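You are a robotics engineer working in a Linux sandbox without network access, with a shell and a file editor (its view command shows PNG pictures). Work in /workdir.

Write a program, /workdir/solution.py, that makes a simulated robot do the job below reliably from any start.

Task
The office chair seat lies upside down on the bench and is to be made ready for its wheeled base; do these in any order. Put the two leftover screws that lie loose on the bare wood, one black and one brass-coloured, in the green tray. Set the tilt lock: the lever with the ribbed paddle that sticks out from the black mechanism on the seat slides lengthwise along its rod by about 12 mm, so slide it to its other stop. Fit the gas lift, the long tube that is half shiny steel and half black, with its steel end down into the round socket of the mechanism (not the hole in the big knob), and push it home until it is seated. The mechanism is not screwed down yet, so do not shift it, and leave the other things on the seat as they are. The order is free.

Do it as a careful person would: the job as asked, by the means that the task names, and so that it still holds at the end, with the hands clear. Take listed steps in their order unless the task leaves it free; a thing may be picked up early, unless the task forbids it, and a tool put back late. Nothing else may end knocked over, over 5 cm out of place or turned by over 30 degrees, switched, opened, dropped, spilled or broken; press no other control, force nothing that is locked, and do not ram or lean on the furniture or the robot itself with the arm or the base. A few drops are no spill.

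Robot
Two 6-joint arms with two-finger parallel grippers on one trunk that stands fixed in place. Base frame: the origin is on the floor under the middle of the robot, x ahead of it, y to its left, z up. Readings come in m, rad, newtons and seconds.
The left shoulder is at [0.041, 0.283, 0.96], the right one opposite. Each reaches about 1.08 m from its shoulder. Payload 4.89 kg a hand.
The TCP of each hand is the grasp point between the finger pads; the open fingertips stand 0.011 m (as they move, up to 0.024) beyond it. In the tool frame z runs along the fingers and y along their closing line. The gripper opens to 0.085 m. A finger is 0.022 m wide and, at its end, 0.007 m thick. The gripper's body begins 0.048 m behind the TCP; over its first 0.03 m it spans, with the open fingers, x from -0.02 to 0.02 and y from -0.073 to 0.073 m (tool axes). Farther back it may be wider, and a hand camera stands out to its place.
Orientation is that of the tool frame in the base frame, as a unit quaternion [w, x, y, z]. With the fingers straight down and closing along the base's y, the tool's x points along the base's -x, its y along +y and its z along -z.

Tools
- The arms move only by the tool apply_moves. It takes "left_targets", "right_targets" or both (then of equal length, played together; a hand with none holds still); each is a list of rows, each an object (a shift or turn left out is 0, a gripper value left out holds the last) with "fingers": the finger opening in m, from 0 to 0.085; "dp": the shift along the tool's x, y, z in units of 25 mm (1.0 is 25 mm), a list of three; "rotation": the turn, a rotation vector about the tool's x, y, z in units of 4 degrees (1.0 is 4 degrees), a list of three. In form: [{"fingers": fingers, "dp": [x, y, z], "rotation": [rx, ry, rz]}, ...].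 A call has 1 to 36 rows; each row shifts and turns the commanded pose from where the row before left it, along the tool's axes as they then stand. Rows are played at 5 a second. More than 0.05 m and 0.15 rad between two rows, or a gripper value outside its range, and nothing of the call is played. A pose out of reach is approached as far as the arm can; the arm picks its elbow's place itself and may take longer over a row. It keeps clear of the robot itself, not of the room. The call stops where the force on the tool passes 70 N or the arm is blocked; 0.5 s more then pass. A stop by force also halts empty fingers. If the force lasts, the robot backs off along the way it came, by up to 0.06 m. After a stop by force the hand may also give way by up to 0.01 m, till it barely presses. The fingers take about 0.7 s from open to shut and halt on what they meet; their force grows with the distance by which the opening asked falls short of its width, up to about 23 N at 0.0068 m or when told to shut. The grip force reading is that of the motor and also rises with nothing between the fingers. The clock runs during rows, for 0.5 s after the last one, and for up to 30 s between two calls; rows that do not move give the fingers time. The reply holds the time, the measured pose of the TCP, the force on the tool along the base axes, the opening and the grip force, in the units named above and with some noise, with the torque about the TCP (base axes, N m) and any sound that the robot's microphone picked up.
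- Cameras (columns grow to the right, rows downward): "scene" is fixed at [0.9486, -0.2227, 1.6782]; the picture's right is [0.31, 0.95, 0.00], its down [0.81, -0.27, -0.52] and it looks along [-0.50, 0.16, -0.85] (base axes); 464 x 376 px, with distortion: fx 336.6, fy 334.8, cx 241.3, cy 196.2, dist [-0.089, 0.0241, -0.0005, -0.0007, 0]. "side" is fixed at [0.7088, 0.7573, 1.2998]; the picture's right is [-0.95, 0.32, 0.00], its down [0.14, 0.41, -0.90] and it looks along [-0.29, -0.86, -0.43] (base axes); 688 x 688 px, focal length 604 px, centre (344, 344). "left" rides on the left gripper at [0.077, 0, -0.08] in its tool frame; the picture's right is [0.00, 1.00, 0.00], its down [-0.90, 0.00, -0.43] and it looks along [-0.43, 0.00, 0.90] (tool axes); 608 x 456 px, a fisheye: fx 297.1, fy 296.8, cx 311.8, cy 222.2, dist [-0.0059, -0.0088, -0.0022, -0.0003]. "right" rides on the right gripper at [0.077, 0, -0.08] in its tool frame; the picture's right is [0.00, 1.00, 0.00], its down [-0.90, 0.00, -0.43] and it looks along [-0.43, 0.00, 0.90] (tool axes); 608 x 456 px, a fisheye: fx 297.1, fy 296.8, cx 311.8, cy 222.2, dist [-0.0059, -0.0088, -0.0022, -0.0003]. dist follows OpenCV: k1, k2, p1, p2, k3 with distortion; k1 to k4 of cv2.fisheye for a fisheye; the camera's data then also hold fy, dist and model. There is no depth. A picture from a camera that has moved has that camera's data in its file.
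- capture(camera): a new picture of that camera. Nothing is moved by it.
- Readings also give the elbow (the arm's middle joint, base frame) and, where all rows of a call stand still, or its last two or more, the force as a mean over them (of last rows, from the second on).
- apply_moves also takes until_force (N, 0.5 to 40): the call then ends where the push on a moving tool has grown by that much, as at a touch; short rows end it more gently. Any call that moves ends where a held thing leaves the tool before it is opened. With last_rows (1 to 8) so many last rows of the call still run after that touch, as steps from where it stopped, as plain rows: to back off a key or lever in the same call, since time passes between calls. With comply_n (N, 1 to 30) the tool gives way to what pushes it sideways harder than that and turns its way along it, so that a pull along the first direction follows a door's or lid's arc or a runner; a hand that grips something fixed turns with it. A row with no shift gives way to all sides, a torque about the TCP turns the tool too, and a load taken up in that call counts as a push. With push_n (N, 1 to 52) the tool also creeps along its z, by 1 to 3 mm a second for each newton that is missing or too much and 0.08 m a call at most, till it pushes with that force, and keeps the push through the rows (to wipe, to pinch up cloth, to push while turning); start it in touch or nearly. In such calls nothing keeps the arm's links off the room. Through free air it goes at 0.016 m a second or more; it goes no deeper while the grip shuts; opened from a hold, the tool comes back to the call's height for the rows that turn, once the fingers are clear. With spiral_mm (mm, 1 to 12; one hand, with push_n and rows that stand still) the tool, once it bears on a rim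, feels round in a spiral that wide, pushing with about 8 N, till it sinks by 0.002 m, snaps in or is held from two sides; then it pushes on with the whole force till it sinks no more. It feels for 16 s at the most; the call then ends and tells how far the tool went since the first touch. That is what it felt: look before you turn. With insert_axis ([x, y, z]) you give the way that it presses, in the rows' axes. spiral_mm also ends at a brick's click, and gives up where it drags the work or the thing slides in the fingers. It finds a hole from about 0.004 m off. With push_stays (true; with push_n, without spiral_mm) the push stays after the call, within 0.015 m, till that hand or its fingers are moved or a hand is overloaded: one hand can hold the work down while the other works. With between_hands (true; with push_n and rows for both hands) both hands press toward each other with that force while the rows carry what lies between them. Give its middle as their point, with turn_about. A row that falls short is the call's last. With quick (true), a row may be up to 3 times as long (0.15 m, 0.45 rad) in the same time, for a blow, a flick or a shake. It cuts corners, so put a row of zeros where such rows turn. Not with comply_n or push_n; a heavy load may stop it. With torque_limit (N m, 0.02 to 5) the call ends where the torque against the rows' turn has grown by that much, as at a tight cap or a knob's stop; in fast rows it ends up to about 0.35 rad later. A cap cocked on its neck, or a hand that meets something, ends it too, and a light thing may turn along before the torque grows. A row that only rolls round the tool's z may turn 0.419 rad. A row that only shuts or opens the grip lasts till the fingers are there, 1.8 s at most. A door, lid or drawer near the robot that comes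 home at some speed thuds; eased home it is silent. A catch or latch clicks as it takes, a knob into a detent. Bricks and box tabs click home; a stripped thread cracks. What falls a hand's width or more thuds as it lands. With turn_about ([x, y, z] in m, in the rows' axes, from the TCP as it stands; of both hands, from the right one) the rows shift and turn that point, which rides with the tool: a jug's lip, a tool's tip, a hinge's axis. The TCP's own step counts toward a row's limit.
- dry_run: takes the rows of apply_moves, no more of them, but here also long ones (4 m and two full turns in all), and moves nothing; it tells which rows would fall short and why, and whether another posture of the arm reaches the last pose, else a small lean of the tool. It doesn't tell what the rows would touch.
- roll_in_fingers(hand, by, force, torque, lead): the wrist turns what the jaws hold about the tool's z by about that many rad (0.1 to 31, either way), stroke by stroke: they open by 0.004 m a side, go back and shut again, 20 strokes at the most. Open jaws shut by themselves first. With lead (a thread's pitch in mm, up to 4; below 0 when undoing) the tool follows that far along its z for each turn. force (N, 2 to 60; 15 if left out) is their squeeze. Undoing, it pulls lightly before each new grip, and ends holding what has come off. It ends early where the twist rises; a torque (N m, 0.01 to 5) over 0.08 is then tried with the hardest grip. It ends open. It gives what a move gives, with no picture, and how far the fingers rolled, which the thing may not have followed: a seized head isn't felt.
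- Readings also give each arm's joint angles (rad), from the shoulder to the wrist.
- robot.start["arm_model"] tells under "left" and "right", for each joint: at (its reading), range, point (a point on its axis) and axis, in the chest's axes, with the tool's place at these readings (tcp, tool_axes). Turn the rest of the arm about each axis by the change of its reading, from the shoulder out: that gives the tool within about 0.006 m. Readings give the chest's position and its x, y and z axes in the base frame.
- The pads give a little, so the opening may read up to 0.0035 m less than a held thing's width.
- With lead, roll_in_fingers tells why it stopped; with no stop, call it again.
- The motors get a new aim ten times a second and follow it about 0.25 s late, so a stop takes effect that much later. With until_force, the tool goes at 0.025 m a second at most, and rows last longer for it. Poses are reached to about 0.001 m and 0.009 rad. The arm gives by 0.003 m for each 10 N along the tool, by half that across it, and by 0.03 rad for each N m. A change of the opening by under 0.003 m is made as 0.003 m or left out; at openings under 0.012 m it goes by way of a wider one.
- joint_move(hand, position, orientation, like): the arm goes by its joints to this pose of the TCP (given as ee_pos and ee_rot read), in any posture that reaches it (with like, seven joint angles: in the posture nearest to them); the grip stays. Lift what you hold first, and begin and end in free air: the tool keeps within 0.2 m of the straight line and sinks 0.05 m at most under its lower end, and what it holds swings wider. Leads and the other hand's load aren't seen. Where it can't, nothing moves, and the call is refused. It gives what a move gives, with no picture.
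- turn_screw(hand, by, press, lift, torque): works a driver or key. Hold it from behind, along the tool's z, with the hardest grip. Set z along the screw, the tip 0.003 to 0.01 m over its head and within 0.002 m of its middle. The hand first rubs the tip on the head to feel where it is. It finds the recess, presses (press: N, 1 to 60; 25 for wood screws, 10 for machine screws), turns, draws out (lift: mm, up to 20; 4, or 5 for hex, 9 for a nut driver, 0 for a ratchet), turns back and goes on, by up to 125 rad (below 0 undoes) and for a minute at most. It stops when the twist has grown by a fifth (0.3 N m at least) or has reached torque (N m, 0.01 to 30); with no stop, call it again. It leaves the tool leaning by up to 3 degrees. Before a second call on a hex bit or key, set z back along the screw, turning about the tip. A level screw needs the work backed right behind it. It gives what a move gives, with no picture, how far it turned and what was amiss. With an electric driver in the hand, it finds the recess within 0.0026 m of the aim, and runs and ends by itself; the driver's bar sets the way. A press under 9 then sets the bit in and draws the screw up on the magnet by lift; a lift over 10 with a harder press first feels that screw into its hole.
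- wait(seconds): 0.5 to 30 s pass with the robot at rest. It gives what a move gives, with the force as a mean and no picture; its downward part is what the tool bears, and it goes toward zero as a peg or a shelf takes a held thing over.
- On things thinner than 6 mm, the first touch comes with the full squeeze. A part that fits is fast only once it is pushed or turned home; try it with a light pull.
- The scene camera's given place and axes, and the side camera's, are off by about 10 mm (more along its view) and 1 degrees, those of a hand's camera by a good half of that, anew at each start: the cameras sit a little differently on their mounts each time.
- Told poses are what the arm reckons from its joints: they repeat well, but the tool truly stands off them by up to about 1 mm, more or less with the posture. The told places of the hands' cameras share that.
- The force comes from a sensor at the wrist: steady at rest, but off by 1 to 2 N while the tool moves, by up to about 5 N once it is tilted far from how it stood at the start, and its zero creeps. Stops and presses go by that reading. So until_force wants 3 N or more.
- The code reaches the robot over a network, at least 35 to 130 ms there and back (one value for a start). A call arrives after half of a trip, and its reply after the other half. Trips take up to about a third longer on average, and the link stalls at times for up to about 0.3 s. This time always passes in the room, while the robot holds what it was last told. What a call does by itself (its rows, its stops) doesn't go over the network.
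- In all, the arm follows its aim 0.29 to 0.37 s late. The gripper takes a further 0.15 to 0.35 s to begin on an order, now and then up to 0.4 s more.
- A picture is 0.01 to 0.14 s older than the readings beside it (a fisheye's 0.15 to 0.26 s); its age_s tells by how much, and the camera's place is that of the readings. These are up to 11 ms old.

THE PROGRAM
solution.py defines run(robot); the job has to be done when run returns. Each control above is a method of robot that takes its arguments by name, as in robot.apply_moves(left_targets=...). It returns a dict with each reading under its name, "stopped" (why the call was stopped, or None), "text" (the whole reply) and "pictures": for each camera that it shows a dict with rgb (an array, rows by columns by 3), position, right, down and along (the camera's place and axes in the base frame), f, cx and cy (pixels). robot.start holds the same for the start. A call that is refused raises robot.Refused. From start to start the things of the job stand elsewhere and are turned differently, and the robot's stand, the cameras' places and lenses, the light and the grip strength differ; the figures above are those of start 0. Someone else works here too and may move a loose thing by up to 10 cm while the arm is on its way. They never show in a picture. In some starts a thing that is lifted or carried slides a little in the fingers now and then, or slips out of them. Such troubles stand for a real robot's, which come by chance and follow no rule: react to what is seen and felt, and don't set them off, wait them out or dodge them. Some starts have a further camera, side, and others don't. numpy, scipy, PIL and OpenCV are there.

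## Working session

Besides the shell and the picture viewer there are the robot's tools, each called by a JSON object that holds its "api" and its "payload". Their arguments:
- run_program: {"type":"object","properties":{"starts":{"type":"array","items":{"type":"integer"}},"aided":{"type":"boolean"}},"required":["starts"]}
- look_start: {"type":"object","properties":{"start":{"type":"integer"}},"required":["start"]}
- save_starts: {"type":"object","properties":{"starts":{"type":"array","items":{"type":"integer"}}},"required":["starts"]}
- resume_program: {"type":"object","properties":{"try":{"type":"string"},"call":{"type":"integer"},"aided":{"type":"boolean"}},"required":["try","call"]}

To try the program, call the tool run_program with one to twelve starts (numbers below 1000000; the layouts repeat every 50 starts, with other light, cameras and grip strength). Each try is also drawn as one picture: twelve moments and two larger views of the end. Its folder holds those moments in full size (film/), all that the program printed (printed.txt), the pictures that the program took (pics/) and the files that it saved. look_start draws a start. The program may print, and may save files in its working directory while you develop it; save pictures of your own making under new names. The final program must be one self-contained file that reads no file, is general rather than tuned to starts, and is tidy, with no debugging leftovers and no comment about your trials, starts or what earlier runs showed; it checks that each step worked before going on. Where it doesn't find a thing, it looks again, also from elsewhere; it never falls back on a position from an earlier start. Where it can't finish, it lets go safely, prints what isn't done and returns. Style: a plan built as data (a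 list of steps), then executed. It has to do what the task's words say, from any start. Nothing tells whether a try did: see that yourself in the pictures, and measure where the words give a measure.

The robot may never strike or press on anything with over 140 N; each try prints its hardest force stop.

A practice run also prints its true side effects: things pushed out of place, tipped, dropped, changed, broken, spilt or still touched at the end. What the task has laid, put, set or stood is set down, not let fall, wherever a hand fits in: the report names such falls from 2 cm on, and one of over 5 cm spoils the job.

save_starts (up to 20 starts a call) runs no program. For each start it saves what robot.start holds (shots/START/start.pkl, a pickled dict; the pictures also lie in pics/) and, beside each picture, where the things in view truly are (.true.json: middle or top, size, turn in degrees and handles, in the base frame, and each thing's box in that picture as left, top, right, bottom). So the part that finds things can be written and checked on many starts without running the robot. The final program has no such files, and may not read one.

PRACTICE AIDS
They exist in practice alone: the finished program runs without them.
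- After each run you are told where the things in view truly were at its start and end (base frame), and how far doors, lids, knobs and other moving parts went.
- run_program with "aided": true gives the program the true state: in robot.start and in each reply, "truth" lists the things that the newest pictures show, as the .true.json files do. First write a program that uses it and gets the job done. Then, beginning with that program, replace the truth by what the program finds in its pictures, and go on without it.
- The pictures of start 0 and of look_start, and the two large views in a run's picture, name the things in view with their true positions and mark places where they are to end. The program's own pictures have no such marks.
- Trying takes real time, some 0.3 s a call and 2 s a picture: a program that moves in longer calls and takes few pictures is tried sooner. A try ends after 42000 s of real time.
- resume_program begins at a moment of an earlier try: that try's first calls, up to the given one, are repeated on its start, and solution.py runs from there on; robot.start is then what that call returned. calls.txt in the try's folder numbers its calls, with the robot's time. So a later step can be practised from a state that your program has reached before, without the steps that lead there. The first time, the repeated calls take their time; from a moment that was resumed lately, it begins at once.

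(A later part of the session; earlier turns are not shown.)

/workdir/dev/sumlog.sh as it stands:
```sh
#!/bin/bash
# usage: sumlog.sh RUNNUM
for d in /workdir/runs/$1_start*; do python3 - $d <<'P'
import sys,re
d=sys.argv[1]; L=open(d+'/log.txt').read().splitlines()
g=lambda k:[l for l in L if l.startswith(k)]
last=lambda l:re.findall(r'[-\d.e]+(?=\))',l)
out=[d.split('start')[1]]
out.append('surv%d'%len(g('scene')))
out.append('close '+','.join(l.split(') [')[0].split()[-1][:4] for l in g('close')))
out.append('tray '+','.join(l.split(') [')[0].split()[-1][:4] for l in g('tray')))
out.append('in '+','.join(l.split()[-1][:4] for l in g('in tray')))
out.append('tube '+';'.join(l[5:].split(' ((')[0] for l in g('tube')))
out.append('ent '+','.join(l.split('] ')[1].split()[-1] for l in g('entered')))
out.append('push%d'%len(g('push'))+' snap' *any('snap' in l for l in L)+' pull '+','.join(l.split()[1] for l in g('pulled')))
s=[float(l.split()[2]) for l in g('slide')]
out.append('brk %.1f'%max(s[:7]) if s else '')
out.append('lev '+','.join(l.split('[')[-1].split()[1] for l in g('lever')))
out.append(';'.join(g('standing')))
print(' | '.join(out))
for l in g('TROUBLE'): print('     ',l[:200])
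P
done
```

```bash
cd /workdir; cp solution.py v/sol_026.py
dev/sumlog.sh 026 | cut -c1-260; for s in 1 4 5 8; do echo "#### $s"; grep -B4 -A3 "^TROUBLE" runs/026_start$s/log.txt | cut -c1-260; done
```

```text
1 | surv2 | close 0.85,0.78 | tray 0.57,0.53 | in 0.87,0.31,0.54 | tube [2.515 -0.784 -0.4999] [-0.0132 0.0058 0.9999] 0.426 | ent -30.93 | push0 snap pull -14.77 | brk 6.1 | lev -6.577,5.702 | standing [0.0087 0.0175 0.9998] 0.4369
      TROUBLE the brass screw is not to be seen in the tray None
10 | surv1 | close 0.89,0.80 | tray 0.63,0.49 | in 0.89,0.82 | tube [0.8133 -1.363 3.5] [-0.0015 0.0038 1] 0.6425 | ent -28.22 | push0 snap pull -13.9 | brk 6.8 | lev -4.882,7.61 | standing [0.0067 0.0044 1] 0.4727
2 | surv1 | close 0.82,0.84 | tray 0.60,0.72 | in 0.84,0.83 | tube [3.949 0.8305 3.001] [-0.0127 -0.0032 0.9999] 0.4035 | ent -32.35 | push0 snap pull -14.48 | brk 7.0 | lev -6.955,5.387 | standing [0.0107 0.0162 0.9998] 0.423
4 | surv2 | close 0.87,0.86,0.81 | tray 0.52,0.45 | in 0.25,0.87,0.87 | tube [4.699 -3.797 -3.999] [-0.0177 0.015 0.9997] 0.4512;[0.7705 0.9357 -0.5] [-0.0054 -0.0079 1] 0.4615 | ent -27.87 | push0 snap pull -14.22 | brk 6.5 | lev -6.818,5.783 | standing [0.00
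      TROUBLE the right hand did not get to [ 0.362 -0.216  0.811] None
5 | surv2 | close 0.79,0.80,0.87 | tray 0.66,0.50 | in 0.83,0.36,0.49 | tube [2.175 1.163 3.5] [-0.0063 -0.0017 1] 0.3625 | ent -30.84 | push1 snap pull -13.34 | brk 6.4 | lev -6.677,5.684 | standing [0.0041 0.0146 0.9999] 0.4356
      TROUBLE the right hand did not get to [ 0.317 -0.029  0.826] None
6 | surv1 | close 0.83,0.78 | tray 0.69,0.72,0.67 | in 0.84,0.65 | tube [4.15 -1.473 3] [-0.013 0.0063 0.9999] 0.4562 | ent -30.35 | push0 snap pull -15.52 | brk 7.4 | lev -6.989,5.172 | standing [0.0094 0.017 0.9998] 0.4714
7 | surv1 | close 0.85,0.65 | tray 0.52,0.53 | in 0.86,0.76 | tube [2.396 -0.1664 1.499] [-0.0077 0.0023 1] 0.492 | ent -31.64 | push0 snap pull -14.97 | brk 5.1 | lev -5.868,6.835 | standing [0.0093 0.0198 0.9998] 0.4197
8 | surv3 | close 0.86,0.80 | tray 0.43,0.44 | in 0.87,0.85 | tube [1.924 2.422 4] [-0.0044 -0.0029 1] 0.4298 | ent -29.58 | push0 snap pull -15.59 | brk 6.7 | lev -6.683,6.104 | standing [0.0059 0.0133 0.9999] 0.4373
      TROUBLE the left hand did not get to [0.562 0.215 0.875] None
      TROUBLE the left hand did not get to [0.55  0.206 0.875] None
#### 1
gripped 0.0116 [-0.05 0.9 -0.2742] [-0.32 0.24 0.33]
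tray ([0.284 -0.1185 0.7747] 166.6 0.5366) [0.5 0.5 0] release [0.3141 -0.1255 0.7857] -15 -0.866 4
lowered [-0.4694 -0.5585 1.372] 0.0116
in tray brass ([0.2825 -0.1185 0.7747] 166.6 0.7459) ([0.3332 -0.0958 0.7567] 174 False 0.3122)
TROUBLE the brass screw is not to be seen in the tray None
scene 0.7496 ([0.2845 -0.1195 0.7746] 166.6 0.8261) ([0.54 0.2645 0.7746] 0.8 0.7896) ([0.82 -0.0545 0.8776] -5 0.9953) {black:None brass:None}
== put the brass screw in the tray 144
in tray brass ([0.2835 -0.119 0.7746] 166.6 0.751) ([0.309 -0.1236 0.7566] 168 False 0.5455)
#### 4
== put the black screw in the tray 24.8
close black right 18 0 ([0.4647 -0.0346 0.7548] 18 False 0.8783) [-0.8 -0.1 0]
touch [-0.2 -0.65 -1.942] [-0.04 -0.17 -0.24]
gripped 0.0055 [-0.1 -0.65 -0.9417] [0 -0.35 -0.3]
TROUBLE the right hand did not get to [ 0.362 -0.216  0.811] None
scene 0.7502 ([0.3565 -0.2345 0.7752] 72.4 0.7564) ([0.591 0.2645 0.7752] -8.882e-16 0.7945) ([0.8695 -0.0545 0.8782] -5 0.9952) {black:([0.4655 -0.036 0.7552] 18 False 0.7663) brass:([0.485 0.033 0.7762] 0 True 0.6827)}
== put the black screw in the tray 94.7
in tray black ([0.3545 -0.234 0.7752] 72.4 0.7531) ([0.3051 -0.2757 0.7882] 0 True 0.2569)
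#### 5
in tray black ([0.3275 -0.027 0.775] 4.2 0.9469) ([0.3502 -0.0246 0.757] 18 False 0.833)
== put the brass screw in the tray 79.1
close brass right 0 -15 ([0.5247 -0.0525 0.776] 0 True 0.8052) [-0.8 -1.5 0]
gripped 0.0115 [-0.6331 -0.45 -0.0153] [0.15 0 1.02]
TROUBLE the right hand did not get to [ 0.317 -0.029  0.826] None
scene 0.7497 ([0.33 -0.0275 0.7747] 3.4 0.7824) ([0.591 0.2645 0.7747] 0.8 0.7659) ([0.8695 -0.0545 0.8777] -5 0.9936) {black:None brass:([0.506 -0.051 0.7547] 174 False 0.5433)}
== put the brass screw in the tray 129.3
in tray brass ([0.3265 -0.0255 0.7747] 4.2 0.9389) ([0.3737 -0.0483 0.7777] 0 True 0.3651)
#### 8
lowered [-0.0404 0.1395 0.9247] 0.0115
in tray brass ([0.3 -0.2735 0.7753] 115.8 0.8581) ([0.3143 -0.2893 0.7573] 18 False 0.8556)
== stand the gas lift in the socket 119.8
lift close 0 ([0.5405 0.2155 0.7753] 0.8 0.6143) [0 0.493 0] ([0.5405 0.2155 0.7753] 0.8 0.7927)
TROUBLE the left hand did not get to [0.562 0.215 0.875] None
scene 0.75 ([0.303 -0.2715 0.775] 115.8 0.7431) ([0.5275 0.206 0.775] -8.882e-16 0.7371) ([0.82 -0.104 0.878] -5 0.9976) {black:([0.203 -0.0735 0.786] 0 True 0.5752) brass:None}
== stand the gas lift in the socket 177.1
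lift close -15 ([0.528 0.205 0.775] -8.882e-16 0.5717) [0.5 -1 0] ([0.528 0.205 0.775] -8.882e-16 0.7758)
TROUBLE the left hand did not get to [0.55  0.206 0.875] None
scene 0.7496 ([0.303 -0.27 0.7746] 116.6 0.7509) ([0.519 0.2027 0.7746] 10.8 0.7667) ([0.82 -0.1025 0.8776] -4 0.9975) {black:([0.203 -0.0575 0.7856] 0 True 0.6507) brass:None}
== stand the gas lift in the socket 245.5
lift close 0 ([0.519 0.2031 0.7746] 10.8 0.6283) [0.0089 0.4063 0] ([0.5191 0.2027 0.7746] 10.8 0.8058)
```

```bash
cd /workdir && ls && wc -l src/*.py && cat src/a_head.py src/b_motion.py src/c_camera.py
```

```text
dev
pics
runs
shots
solution.py
src
start0
v
   20 src/a_head.py
  144 src/b_motion.py
  146 src/c_camera.py
  155 src/d_find.py
  111 src/e_mech.py
  111 src/f_scene.py
  240 src/g_job.py
  237 src/h_lift.py
   52 src/i_plan.py
 1216 total
"""Make an upturned office chair seat ready for its base: stow two screws, fit the gas lift, set the tilt lock."""
import itertools
from collections import namedtuple
from contextlib import suppress
from functools import partial

import cv2
import numpy as np
from scipy import ndimage
from scipy.optimize import least_squares
from scipy.spatial.transform import Rotation

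HANDS = ("left", "right")
UP = np.array([0.0, 0.0, 1.0])


class Trouble(Exception):
    """A step could not be carried out as meant."""


# ---------------------------------------------------------------- motion

CAMERA_IN_TOOL = np.array([0.077, 0.0, -0.08])
CAMERA_LOOKS = np.array([-0.43, 0.0, 0.903])
WIDE_OPEN = 0.085


def other(hand):
    return HANDS[hand == "left"]


def turn(axis, degrees):
    return Rotation.from_rotvec(np.radians(degrees) * np.asarray(axis, float)).as_matrix()


def tool(yaw, lean=0.0):
    """Fingers down; the camera faces the bearing yaw, and a negative lean swings the fingers that way."""
    return turn(UP, yaw) @ turn([0, 1, 0], 180 + lean)


def yaw_of(rot):
    return np.degrees(np.arctan2(-rot[0, 1], rot[1, 1]))


def bearing(vector):
    return np.degrees(np.arctan2(vector[1], vector[0]))


def heading(degrees):
    return np.array([np.cos(np.radians(degrees)), np.sin(np.radians(degrees)), 0.0])


def wrap(degrees, period=360):
    return (degrees + period / 2) % period - period / 2


def unit(vector):
    return vector / np.linalg.norm(vector)


def at_height(points, z):
    return points * np.array([1, 1, 0]) + UP * z


def facing(target, distance, yaw, lean):
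    """The tool pose whose camera looks straight at target from that distance."""
    rot = tool(yaw, lean)
    return target - rot @ (CAMERA_LOOKS * distance + CAMERA_IN_TOOL), rot


def poses_along(path, stride, swing):
    """The path in short steps; the yaw never crosses 180 degrees, so the wrist does not wind up."""
    poses = [path[0]]
    for (p0, r0), (p1, r1) in zip(path, path[1:]):
        yaw0, yaw1 = yaw_of(r0), yaw_of(r1)
        base = turn(UP, -yaw0) @ r0
        tilt = Rotation.from_matrix(base.T @ turn(UP, -yaw1) @ r1).as_rotvec(degrees=True)
        angle = np.radians(abs(yaw1 - yaw0) + np.linalg.norm(tilt))
        count = int(np.ceil(max(np.linalg.norm(p1 - p0) / stride, angle / swing)))
        poses += [(p0 + share * (p1 - p0), turn(UP, yaw0 + share * (yaw1 - yaw0)) @ base @ turn(tilt, share))
                  for share in np.linspace(0, 1, count + 1)[1:]]
    return poses


def rows_along(path, stride, swing):
    poses = poses_along(path, stride, swing)
    return [{"dp": list(r0.T @ (p1 - p0) / 0.025), "rotation": list(Rotation.from_matrix(r0.T @ r1).as_rotvec(degrees=True) / 4)}
            for (p0, r0), (p1, r1) in zip(poses, poses[1:])]


class Arms:
    """The two arms with their latest readings."""

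    def __init__(self, robot):
        self.robot = robot
        self.reply = robot.start
        self.heard = ""

    def pose(self, hand):
        w, x, y, z = self.reply[hand + "_ee_rot"]
        return np.array(self.reply[hand + "_ee_pos"]), Rotation.from_quat([x, y, z, w]).as_matrix()

    def place(self, hand):
        return self.pose(hand)[0]

    def force(self, hand):
        return np.array(self.reply.get(hand + "_mean force", self.reply[hand + "_force"]))

    def width(self, hand):
        return self.reply[hand + "_grip_width"]

    def play(self, rows, rest=3, **options):
        """Play each hand's rows together and then stand still; tells why it was stopped, if it was."""
        count = max(map(len, rows.values())) + rest
        padded = {hand: own + [{}] * (count - len(own)) for hand, own in rows.items()}
        for part in np.array_split(np.arange(count), -(-count // 36)):
            targets = {hand + "_targets": own[part[0]:part[-1] + 1] for hand, own in padded.items()}
            self.reply = self.robot.apply_moves(**targets, **options)
            self.heard += " ".join(line for line in self.reply["text"].splitlines() if line.startswith("heard"))
            if self.reply["stopped"]:
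                break
        return self.reply["stopped"]

    def rest(self):
        self.play({"left": []})

    def can_follow(self, hand, path):
        rows = rows_along([self.pose(hand)] + list(path), 0.3, 0.6)
        try:
            return "every row is in reach" in self.robot.dry_run(**{hand + "_targets": rows})["text"]
        except self.robot.Refused:
            return False

    def travel(self, paths, stride=0.04, swing=0.14, opening=None):
        """Take each hand through its poses, in free air; tells whether all of them arrived."""
        rows = {hand: rows_along([self.pose(hand)] + list(path), stride, swing) for hand, path in paths.items()}
        if opening is not None:
            for own in rows.values():
                own[0]["fingers"] = opening
        if self.play(rows):
            self.rest()
            return False
        return all(np.linalg.norm(self.place(hand) - path[-1][0]) < 0.015 for hand, path in paths.items())

    def go(self, hand, *path, **options):
        if not self.travel({hand: path}, **options):
            raise Trouble(f"the {hand} hand did not get to {np.round(path[-1][0], 3)}")

    def shift(self, hands, vector, stride=0.02, **options):
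        """Shift the commanded poses by a base-frame vector, whatever load the hands bear."""
        count = int(np.ceil(np.linalg.norm(vector) / stride)) or 1
        return self.play({hand: [{"dp": list(self.pose(hand)[1].T @ vector / count / 0.025)}] * count
                          for hand in hands}, **options)

    def feel(self, hand, vector, force, stride=0.004):
        """Shift slowly until something pushes back; tells whether it did."""
        touched = self.shift([hand], vector, stride, rest=0, until_force=force)
        self.rest()
        return bool(touched)

    def grip(self, hands, opening):
        self.play({hand: [{"fingers": opening}] for hand in hands}, rest=5)


# ---------------------------------------------------------------- cameras

def block(xs, ys, zs):
    return np.array(list(itertools.product(xs, ys, zs)))


def fingertip_reach(opening):
    """How far the fingertips stand beyond the TCP; they swing on an arc."""
    return 0.057 * np.sqrt(1 - (opening / 0.114 - 0.1) ** 2) - 0.0327


def gripper_parts(opening):
    """Corners of the convex parts of a gripper, in its tool frame."""
    tip, gap = fingertip_reach(opening), opening / 2
    parts = [block([-0.038, 0.038], [-0.04, 0.04], [-0.11, -0.075]), block([-0.02, 0.02], [-0.045, 0.045], [-0.08, -0.048])]
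    for side in (-1, 1):
        knuckle = block([-0.02, 0.02], side * np.array([gap, gap + 0.032]), [tip - 0.055, tip - 0.042])
        parts.append(np.vstack([block([-0.011, 0.011], side * np.array([gap, gap + 0.007]), [tip]),
                                block([-0.011, 0.011], side * np.array([gap, gap + 0.015]), [tip - 0.042])]))
        parts.append(np.vstack([knuckle, block([-0.02, 0.02], side * np.array([0.005, 0.05 + gap / 2]), [-0.08])]))
    return parts


def outline(corners, steps=5):
    """Points on all lines between the corners of a convex part."""
    share = np.linspace(0, 1, steps)[:, None]
    return np.vstack([a + share * (b - a) for a, b in itertools.combinations(corners, 2)])


class View:
    """A fisheye picture of a hand camera and the place it was taken from."""

    def __init__(self, picture, hand, opening, mount):
        self.hand = hand
        self.rgb = np.ascontiguousarray(picture["rgb"])
        self.told_place = np.array(picture["position"], float)
        self.told_axes = Rotation.from_matrix(np.column_stack([picture[k] for k in ("right", "down", "along")])).as_matrix()
        self.focal = np.array([picture["f"], picture.get("fy", picture["f"])], float)
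        self.centre = np.array([picture["cx"], picture["cy"]], float)
        self.lens = np.append(np.array(picture.get("dist", np.zeros(4)), float)[::-1], 1.0)
        self.opening = opening
        self.set_mount(mount)
        self.clear = self.find_clear()
        self.log = np.log(self.rgb.astype(np.float32) + 6)

    def set_mount(self, mount):
        self.place = self.told_place + self.told_axes @ mount[:3]
        self.axes = self.told_axes @ Rotation.from_rotvec(mount[3:]).as_matrix()

    def find_clear(self):
        """The pixels that show neither the rim of the lens nor the own gripper."""
        rows, cols = np.indices(self.rgb.shape[:2])
        clear = (np.hypot(cols - self.centre[0], rows - self.centre[1]) < 0.99 * self.focal[0]).astype(np.uint8)
        in_camera = np.array([[0, 1, 0], np.cross(CAMERA_LOOKS, [0, 1, 0]), CAMERA_LOOKS])
        for part in gripper_parts(self.opening):
            points = self.told_place + (outline(part) - CAMERA_IN_TOOL) @ in_camera.T @ self.told_axes.T
            cv2.fillConvexPoly(clear, cv2.convexHull(self.project(points).astype(np.int32)), 0)
        return cv2.erode(clear, np.ones((9, 9), np.uint8), borderValue=0)

    def project(self, points):
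        local = (points - self.place) @ self.axes
        radius = np.hypot(local[..., 0], local[..., 1]) + 1e-9
        angle = np.minimum(np.arctan2(radius, local[..., 2]), 1.4)
        return local[..., :2] * (angle * np.polyval(self.lens, angle ** 2) / radius)[..., None] * self.focal + self.centre

    def own_rays(self, pixels):
        flat = (pixels - self.centre) / self.focal
        radius = np.hypot(flat[..., 0], flat[..., 1]) + 1e-9
        angle = radius
        for _ in range(5):
            angle = radius / np.polyval(self.lens, angle ** 2)
        return np.concatenate([flat * (np.sin(angle) / radius)[..., None], np.cos(angle)[..., None]], -1)

    def drop(self, points, z):
        """Where the lines of sight through the points meet the level z."""
        return self.place + (points - self.place) * ((z - self.place[2]) / (points[..., 2] - self.place[2]))[..., None]

    def sample(self, points, layer=None):
        """The layer (log colour by default) at points of shape (rows, columns, 3), and where that is in sight."""
        pixels = self.project(points).astype(np.float32)
        values = cv2.remap(self.log if layer is None else layer, pixels, None, cv2.INTER_LINEAR)
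        return values, cv2.remap(self.clear, pixels, None, cv2.INTER_NEAREST) > 0


def grid(low, high, z, step):
    """Points of a level patch; rows run along x and columns along y."""
    xs, ys = np.meshgrid(np.arange(low[0], high[0], step), np.arange(low[1], high[1], step), indexing="ij")
    return np.dstack([xs, ys, np.full_like(xs, z)])


def matched_rays(views):
    """For each pair of views, the rays of the texture points that both show."""
    found = []
    for view in views:
        grey = cv2.createCLAHE(3.0, (6, 6)).apply(cv2.cvtColor(view.rgb, cv2.COLOR_RGB2GRAY))
        keys, looks = cv2.SIFT_create(1500, contrastThreshold=0.015).detectAndCompute(grey, view.clear)
        if len(keys) > 10:
            pixels = np.array([key.pt for key in keys]) - 0.25
            found.append((view, view.own_rays(pixels), np.sqrt(looks / looks.sum(1, keepdims=True))))
    pairs = []
    for (a, rays_a, looks_a), (b, rays_b, looks_b) in itertools.combinations(found, 2):
        likeness = looks_a @ looks_b.T
        best = likeness.argmax(1)
        second, first = np.partition(likeness, -2, axis=1)[:, -2:].T
        sure = (1 - first < 0.64 * (1 - second)) & (likeness.argmax(0)[best] == np.arange(len(best)))
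        if sure.sum() >= 8 and np.linalg.norm(a.place - b.place) > 0.04:
            pairs.append([a, b, rays_a[sure], rays_b[best[sure]]])
    return pairs


def ray_misses(a, b, rays_a, rays_b):
    """By how many pixels the paired rays miss each other."""
    one, other, base = rays_a @ a.axes.T, rays_b @ b.axes.T, b.place - a.place
    normal = np.cross(base, one)
    return a.focal[0] * (normal * other).sum(1) / np.sqrt((normal ** 2).sum(1) + (np.cross(base, other) ** 2).sum(1))


def ray_meetings(a, b, rays_a, rays_b):
    one, other = rays_a @ a.axes.T, rays_b @ b.axes.T
    normal = np.cross(one, other)
    reach = (np.cross(b.place - a.place, other) * normal).sum(1) / (normal ** 2).sum(1)
    return a.place + reach[:, None] * one


def calibrate(views):
    """Fit how both cameras sit on their mounts, from the texture they share; also gives that texture's points."""
    pairs = matched_rays(views)
    spread = np.tile(np.repeat([0.005, 0.01], 3), 2)

    def misses(mounts):
        for view in views:
            view.set_mount(mounts.reshape(2, 6)[HANDS.index(view.hand)])
        return [ray_misses(*pair) for pair in pairs]

    mounts = np.zeros(12)
    for gate, scale in ((20, 3.0), (4, 0.8), (1.8, 0.5)):
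        for pair, miss in zip(pairs, misses(mounts)):
            pair[2:] = pair[2][abs(miss) < gate], pair[3][abs(miss) < gate]
        if sum(len(pair[2]) for pair in pairs) < 150:
            raise Trouble("the pictures share too little texture to calibrate the cameras")
        mounts = least_squares(lambda m: np.concatenate(misses(m) + [0.3 * m / spread]), mounts,
                               loss="cauchy", f_scale=scale, x_scale=spread).x
    misses(mounts)
    return dict(zip(HANDS, mounts.reshape(2, 6))), np.vstack([ray_meetings(*pair) for pair in pairs])
```

```bash
cd /workdir && cat src/d_find.py src/e_mech.py
```

```text
# ---------------------------------------------------------------- finding things

TRAY_LENGTH, TRAY_WIDTH, TRAY_HEIGHT, TRAY_FLOOR = 0.13, 0.09, 0.025, 0.002
STEEL_LENGTH, STEEL_RADIUS = 0.203, 0.014
SLEEVE_LENGTH, SLEEVE_RADIUS = 0.188, 0.025
SCREW_LENGTH = {"black": 0.039, "brass": 0.029}
TRAY_SHAPE = [(-TRAY_LENGTH / 2, TRAY_LENGTH / 2, TRAY_WIDTH / 2)]
LIFT_SHAPE = [(-STEEL_LENGTH, 0, STEEL_RADIUS), (0, SLEEVE_LENGTH, SLEEVE_RADIUS)]

Thing = namedtuple("Thing", "at angle score")
Screw = namedtuple("Screw", "at angle upright score")


def ramp(values, zero, one):
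    return np.clip((values - zero) / (one - zero), 0, 1).astype(np.float32)


def bench_level(points):
    """The height at which most texture points lie, below the shoulders."""
    heights = points[(points[:, 2] > 0.5) & (points[:, 2] < 1.0), 2]
    counts, edges = np.histogram(heights, np.arange(0.5, 1.0, 0.004))
    peak = edges[counts.argmax()] + 0.002
    return np.median(heights[abs(heights - peak) < 0.006])


def wood_colour(views, bench_points):
    samples = [view.sample(bench_points[None]) for view in views]
    colours = np.vstack([colour[seen] for colour, seen in samples])
    colours = colours[colours[:, 0] - colours[:, 2] > np.percentile(colours[:, 0] - colours[:, 2], 30)]
    return np.median(colours - colours[:, 1:2], axis=0)


def classify(view, wood):
    """Give the view its layers: how much each pixel looks like wood, the tray or the seat, and how light it is."""
    red, green, blue = cv2.split(cv2.GaussianBlur(view.log, (0, 0), 1.0) - wood.astype(np.float32))
    warmth, greenness = red - blue, green - (red + blue) / 2
    view.wood = ramp(warmth, -0.3, -0.14) * ramp(warmth, 0.45, 0.3) * ramp(abs(greenness), 0.16, 0.1)
    plain = (view.wood > 0.9) & (view.clear > 0)
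    view.light = green - np.median(green[plain] if plain.any() else green)
    view.green = ramp(green - red, 0.2, 0.27) * ramp(greenness, 0.0, 0.035) * ramp(view.light, -1.0, -0.7)
    view.dull = ramp(warmth, -0.14, -0.3) * ramp(view.light, 0.15, -0.05) * (1 - view.green)


def sharpness(view, points):
    ray = view.place - points
    return (ray[..., 2] / (ray ** 2).sum(-1)) ** 2


def fuse(views, points, layer):
    """The mean of a layer over the views, the sharper ones counting more; and where any of them sees."""
    total, weight = np.zeros((2,) + points.shape[:2])
    for view in views:
        values, seen = view.sample(points, getattr(view, layer))
        total += values * seen * sharpness(view, points)
        weight += seen * sharpness(view, points)
    return total / np.maximum(weight, 1e-9), weight > 0


def beside(points, boxes, at, angle):
    """How far the points lie outside a shape made of boxes (from, to, half width), seen from above."""
    along, across = (points - at) @ heading(angle), abs((points - at) @ heading(angle + 90))
    return np.min([np.maximum(np.maximum(a - along, along - b), across - w) for a, b, w in boxes], axis=0)


def fit_shape(evidence, points, boxes, angles, band=0.012):
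    """Where the shape best covers the evidence (-1 to 1) and has none around it."""
    step = points[1, 0, 0] - points[0, 0, 0]
    half = int((np.abs(boxes).max() + 2 * band) * 1.1 / step) + 12
    offsets = np.dstack([*np.mgrid[-half:half + 1, -half:half + 1] * step, np.zeros((2 * half + 1,) * 2)])
    best = Thing(None, 0.0, -1.0)
    for angle in angles:
        outside = beside(offsets, boxes, 0, angle)
        inner = ramp(outside, step / 2, -step / 2)
        outer = ramp(outside, band + step, band) - inner
        kernel = (inner / inner.sum() - outer / outer.sum()) / 2
        score = cv2.filter2D(evidence.astype(np.float32), -1, kernel, borderType=cv2.BORDER_CONSTANT)
        peak = np.unravel_index(score.argmax(), score.shape)
        if score[peak] > best.score:
            best = Thing(points[peak], angle, score[peak])
    return best


def find_shape(views, region, z, evidence, boxes, period):
    points = grid(*region, z, 0.004)
    rough = fit_shape(evidence(views, points), points, boxes, np.arange(0, period, 5.0))
    reach = np.abs(boxes).max() + 0.05
    points = grid(rough.at - reach, rough.at + reach, z, 0.0015)
    return fit_shape(evidence(views, points), points, boxes, rough.angle + np.arange(-4, 4.1, 0.8))


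def tray_evidence(views, points):
    return ramp(fuse(views, points, "green")[0], 0.1, 0.6) - fuse(views, points, "wood")[0]


def lift_evidence(views, points):
    wood, seen = fuse(views, points, "wood")
    return (1 - 2 * wood * ramp(fuse(views, points, "light")[0], -1.0, -0.7)) * seen


def find_tray(views, region, bench):
    """The middle of the tray's rim and the bearing of its long side."""
    return find_shape(views, region, bench + TRAY_HEIGHT, tray_evidence, TRAY_SHAPE, 180)


def find_lift(views, region, bench):
    """The point of the lying gas lift's axis where its sleeve begins, and the bearing from steel to sleeve."""
    lift = find_shape(views, region, bench + SLEEVE_RADIUS, lift_evidence, LIFT_SHAPE, 360)
    axis, side = heading(lift.angle), heading(lift.angle + 90)
    along, across = np.arange(-0.03, 0.03, 0.0005), np.arange(-0.012, 0.012, 0.001)
    top = lift.at + UP * STEEL_RADIUS + along[:, None, None] * axis + across[:, None] * side
    shine = fuse(views, top, "light")[0].max(axis=1)
    return lift._replace(at=lift.at + axis * along[np.argmax(shine[:-8] - shine[8:]) + 4])


def local_median(patch, size):
    coarse = np.clip(patch * 48, 0, 255).astype(np.uint8)
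    return cv2.GaussianBlur(cv2.medianBlur(coarse, size // 2 * 2 + 1).astype(np.float32) + 0.5, (0, 0), 1.5) / 48


def specks(views, points, on_wood):
    """How much darker, brighter and yellower than its surroundings each point looks, over the views."""
    step = points[1, 0, 0] - points[0, 0, 0]
    size = int(0.026 / step)
    marks, weight, offered = np.zeros((3,) + points.shape[:2]), *np.zeros((2,) + points.shape[:2])
    for view in views:
        colour, seen = view.sample(points)
        if not seen.any():
            continue
        colour = cv2.GaussianBlur(colour, (0, 0), 0.0008 / step)
        red, green, blue = cv2.split(colour)
        light = green - local_median(green, size)
        tint = 4 * (green - 0.3 * red - 0.7 * blue) + 2.5
        own = seen * sharpness(view, points)
        offered += own
        if on_wood:
            own = own * ramp(cv2.blur(view.sample(points, view.wood)[0], (size, size)), 0.55, 0.75)
        marks += own * np.array([ramp(light, -0.3, -0.8), ramp(light, 0.1, 0.35), ramp(tint - local_median(tint, size), 0.1, 0.35)])
        weight += own
    return marks / np.maximum(weight, 1e-9) * ramp(weight / np.maximum(offered, 1e-9), 0.15, 0.35)


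def find_screw(views, region, floor, kind, step, allowed, on_wood=True, stances=(False, True)):
    """The best match for that screw, lying or standing on its tip, at the points that allowed() lets through."""
    half = SCREW_LENGTH[kind] / 2
    found = []
    for upright in stances:
        points = grid(*region, floor + (2 * half - 0.003 if upright else 0.005), step)
        dark, bright, yellow = specks(views, points, on_wood)
        evidence = dark if kind == "black" else bright if upright else np.maximum(bright, yellow)
        boxes, angles = ([(-0.0045, 0.0045, 0.0045)], [0]) if upright else ([(-half, half, 0.003)], np.arange(0, 180, 6.0))
        fit = fit_shape(2 * evidence * allowed(points), points, boxes, angles, band=0.007)
        found.append(Screw(fit.at, fit.angle, upright, fit.score))
    return max(found, key=lambda screw: screw.score)


# ---------------------------------------------------------------- finding the mechanism

SOCKET_HEIGHT, SOCKET_RADIUS = 0.128, 0.014
KNOB_HEIGHT, KNOB_HOLE_RADIUS, KNOB_RADIUS, KNOB_TO_SOCKET = 0.204, 0.0106, 0.04, 0.0806
ROD_RADIUS, HUB_RADIUS = 0.004, 0.0085
HUB_HALFWAY, LEVER_TRAVEL = np.array([0.01, -0.1965, -0.0125]), 0.012
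FINE = 0.0002

Sighting = namedtuple("Sighting", "side offset slope score")


def shifted(patch, cells, shear=0.0):
    """The patch as read that many cells (rows, columns) farther on, and by shear more columns for each row."""
    warp = np.float32([[1, shear, cells[1]], [0, 1, cells[0]]])
    return cv2.warpAffine(patch.astype(np.float32), warp, patch.shape[::-1], flags=cv2.INTER_LINEAR | cv2.WARP_INVERSE_MAP)


def hole_score(views, points, radius, gap, contrast):
    """How much each point looks like the middle of a dark round hole."""
    step = points[1, 0, 0] - points[0, 0, 0]
    light, seen = fuse(views, points, "light")
    rays = [heading(angle) / step for angle in range(0, 360, 15)]
    rises = [(shifted(light, ray * (radius + gap)) - shifted(light, ray * (radius - gap)))
             * (shifted(seen, ray * (radius + gap)) * shifted(seen, ray * (radius - gap)) > 0.99) for ray in rays]
    return np.tanh(np.array(rises) / contrast).mean(axis=0)


def find_mechanism(views, region, bench):
    """The middle of the socket's rim and its bearing from the knob, told apart by their sizes and heights."""
    step = 0.0015
    points = grid(*region, bench + SOCKET_HEIGHT, step)
    socket = hole_score(views, points, SOCKET_RADIUS, 0.0025, 0.25)
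    knob = hole_score(views, at_height(points, bench + KNOB_HEIGHT), KNOB_HOLE_RADIUS, 0.0025, 0.25)
    best = Thing(None, 0.0, -1.0)
    for angle in np.arange(-180, 180, 1.0):
        score = (socket + shifted(knob, -heading(angle) * KNOB_TO_SOCKET / step)) / 2
        peak = np.unravel_index(score.argmax(), score.shape)
        if score[peak] > best.score:
            best = Thing(points[peak], angle, score[peak])
    return best


def find_socket(view, near):
    """The middle of the socket's rim as one close view shows it."""
    points = grid(near - 0.03, near + 0.03, near[2], FINE)
    score = hole_score([view], points, SOCKET_RADIUS, 0.0012, 0.8)
    peak = np.unravel_index(score.argmax(), score.shape)
    return Thing(points[peak], 0.0, score[peak])


def edge_strip(view, origin, axis, along, reach):
    """In a strip that faces the camera: its sideways direction, the edges that run along the axis, and those across it."""
    side = unit(np.cross(axis, view.place - origin))
    colour, seen = view.sample(origin + along[:, None, None] * axis + np.arange(-reach, reach, FINE)[:, None] * side)
    seen = cv2.erode(seen.astype(np.uint8), np.ones((5, 15)))
    lengthwise = np.gradient(cv2.GaussianBlur(colour, (0, 0), 2.0), FINE, axis=1)
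    crosswise = np.gradient(cv2.GaussianBlur(colour, (0, 0), 3.0), along, axis=0)
    return side, *(np.tanh(np.linalg.norm(rise, axis=2) / full) * seen for rise, full in ((lengthwise, 400), (crosswise, 150)))


def sight_rod(view, origin, axis, parts, reach, most_slope):
    """How a plain round rod of parts (from, to, radius) lies across the view: its offset at the origin and its slope."""
    along = np.arange(parts[0][0], parts[-1][1], 0.001)
    side, *layers = edge_strip(view, origin, axis, along, reach)
    distance = np.linalg.norm(np.cross(axis, view.place - origin))
    best = Sighting(side, 0.0, 0.0, -1.0)
    for slope in np.arange(-most_slope, most_slope, 0.002):
        straight = [shifted(layer, (0, slope * along[0] / FINE), slope * 0.001 / FINE) for layer in layers]
        score = 0
        for start, end, radius in parts:
            edges, marks = (layer[(along >= start) & (along < end)].mean(axis=0, keepdims=True) for layer in straight)
            cells = radius / np.sqrt(1 - (radius / distance) ** 2) / FINE
            flanks = np.sqrt(shifted(edges, (0, cells)) * shifted(edges, (0, -cells)))
            score += (flanks - 2 * cv2.blur(marks, (int(cells) * 2 - 5, 1)))[0] / len(parts)
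        if score.max() > best.score:
            best = Sighting(side, score.argmax() * FINE - reach, slope, score.max())
    return best


def find_tube(views, tip):
    """The lower end and the axis of the steel tube that hangs about upright with that end near tip."""
    axis = UP
    for reach, most_slope in ((0.06, 0.2), (0.035, 0.08), (0.022, 0.014)):
        sightings = [sight_rod(view, tip, axis, [(0.025, 0.14, STEEL_RADIUS)], reach, most_slope) for view in views]
        across = np.linalg.pinv([sighting.side for sighting in sightings] + [axis])[:, :-1]
        tip = tip + across @ [sighting.offset for sighting in sightings]
        axis = unit(axis + across @ [sighting.slope for sighting in sightings])
    along = np.arange(-0.04, 0.04, 0.0005)
    drop = 0
    for view, sighting in zip(views, sightings):
        arc = np.linspace(-1.0, 1.0, 15)[:, None]
        skin = STEEL_RADIUS * (np.cos(arc) * np.cross(sighting.side, axis) + np.sin(arc) * sighting.side)
        light = view.sample(tip + along[:, None, None] * axis + skin, view.light)[0]
        drop += np.tanh(light[8:] - light[:-8]).mean(axis=1)
    top = np.flatnonzero(drop >= 0.5 * drop.max())[-1]
    end = max(range(max(top - 12, 0), top + 1), key=drop.__getitem__)
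    return tip + axis * along[end + 4], axis, min(sighting.score for sighting in sightings)


def find_lever(view, mechanism):
    """Where the paddle's hub begins on the rod, and the rod's direction toward the mechanism."""
    axis = heading(mechanism.angle + 90)
    origin = mechanism.at + turn(UP, mechanism.angle) @ HUB_HALFWAY
    sighting = sight_rod(view, origin, axis, [(-0.028, -0.012, HUB_RADIUS), (0.015, 0.08, ROD_RADIUS)], 0.035, 0.14)
    origin, axis = origin + sighting.offset * sighting.side, unit(axis + sighting.slope * sighting.side)
    along = np.arange(-0.017, 0.017, 0.0004)
    marks = edge_strip(view, origin, axis, along, HUB_RADIUS)[2].mean(axis=1)
    weight = np.maximum(marks - 0.7 * marks.max(), 0)
    return Thing(origin + axis * (weight @ along) / weight.sum(), bearing(axis), min(sighting.score, marks.max() - np.median(marks)))
```

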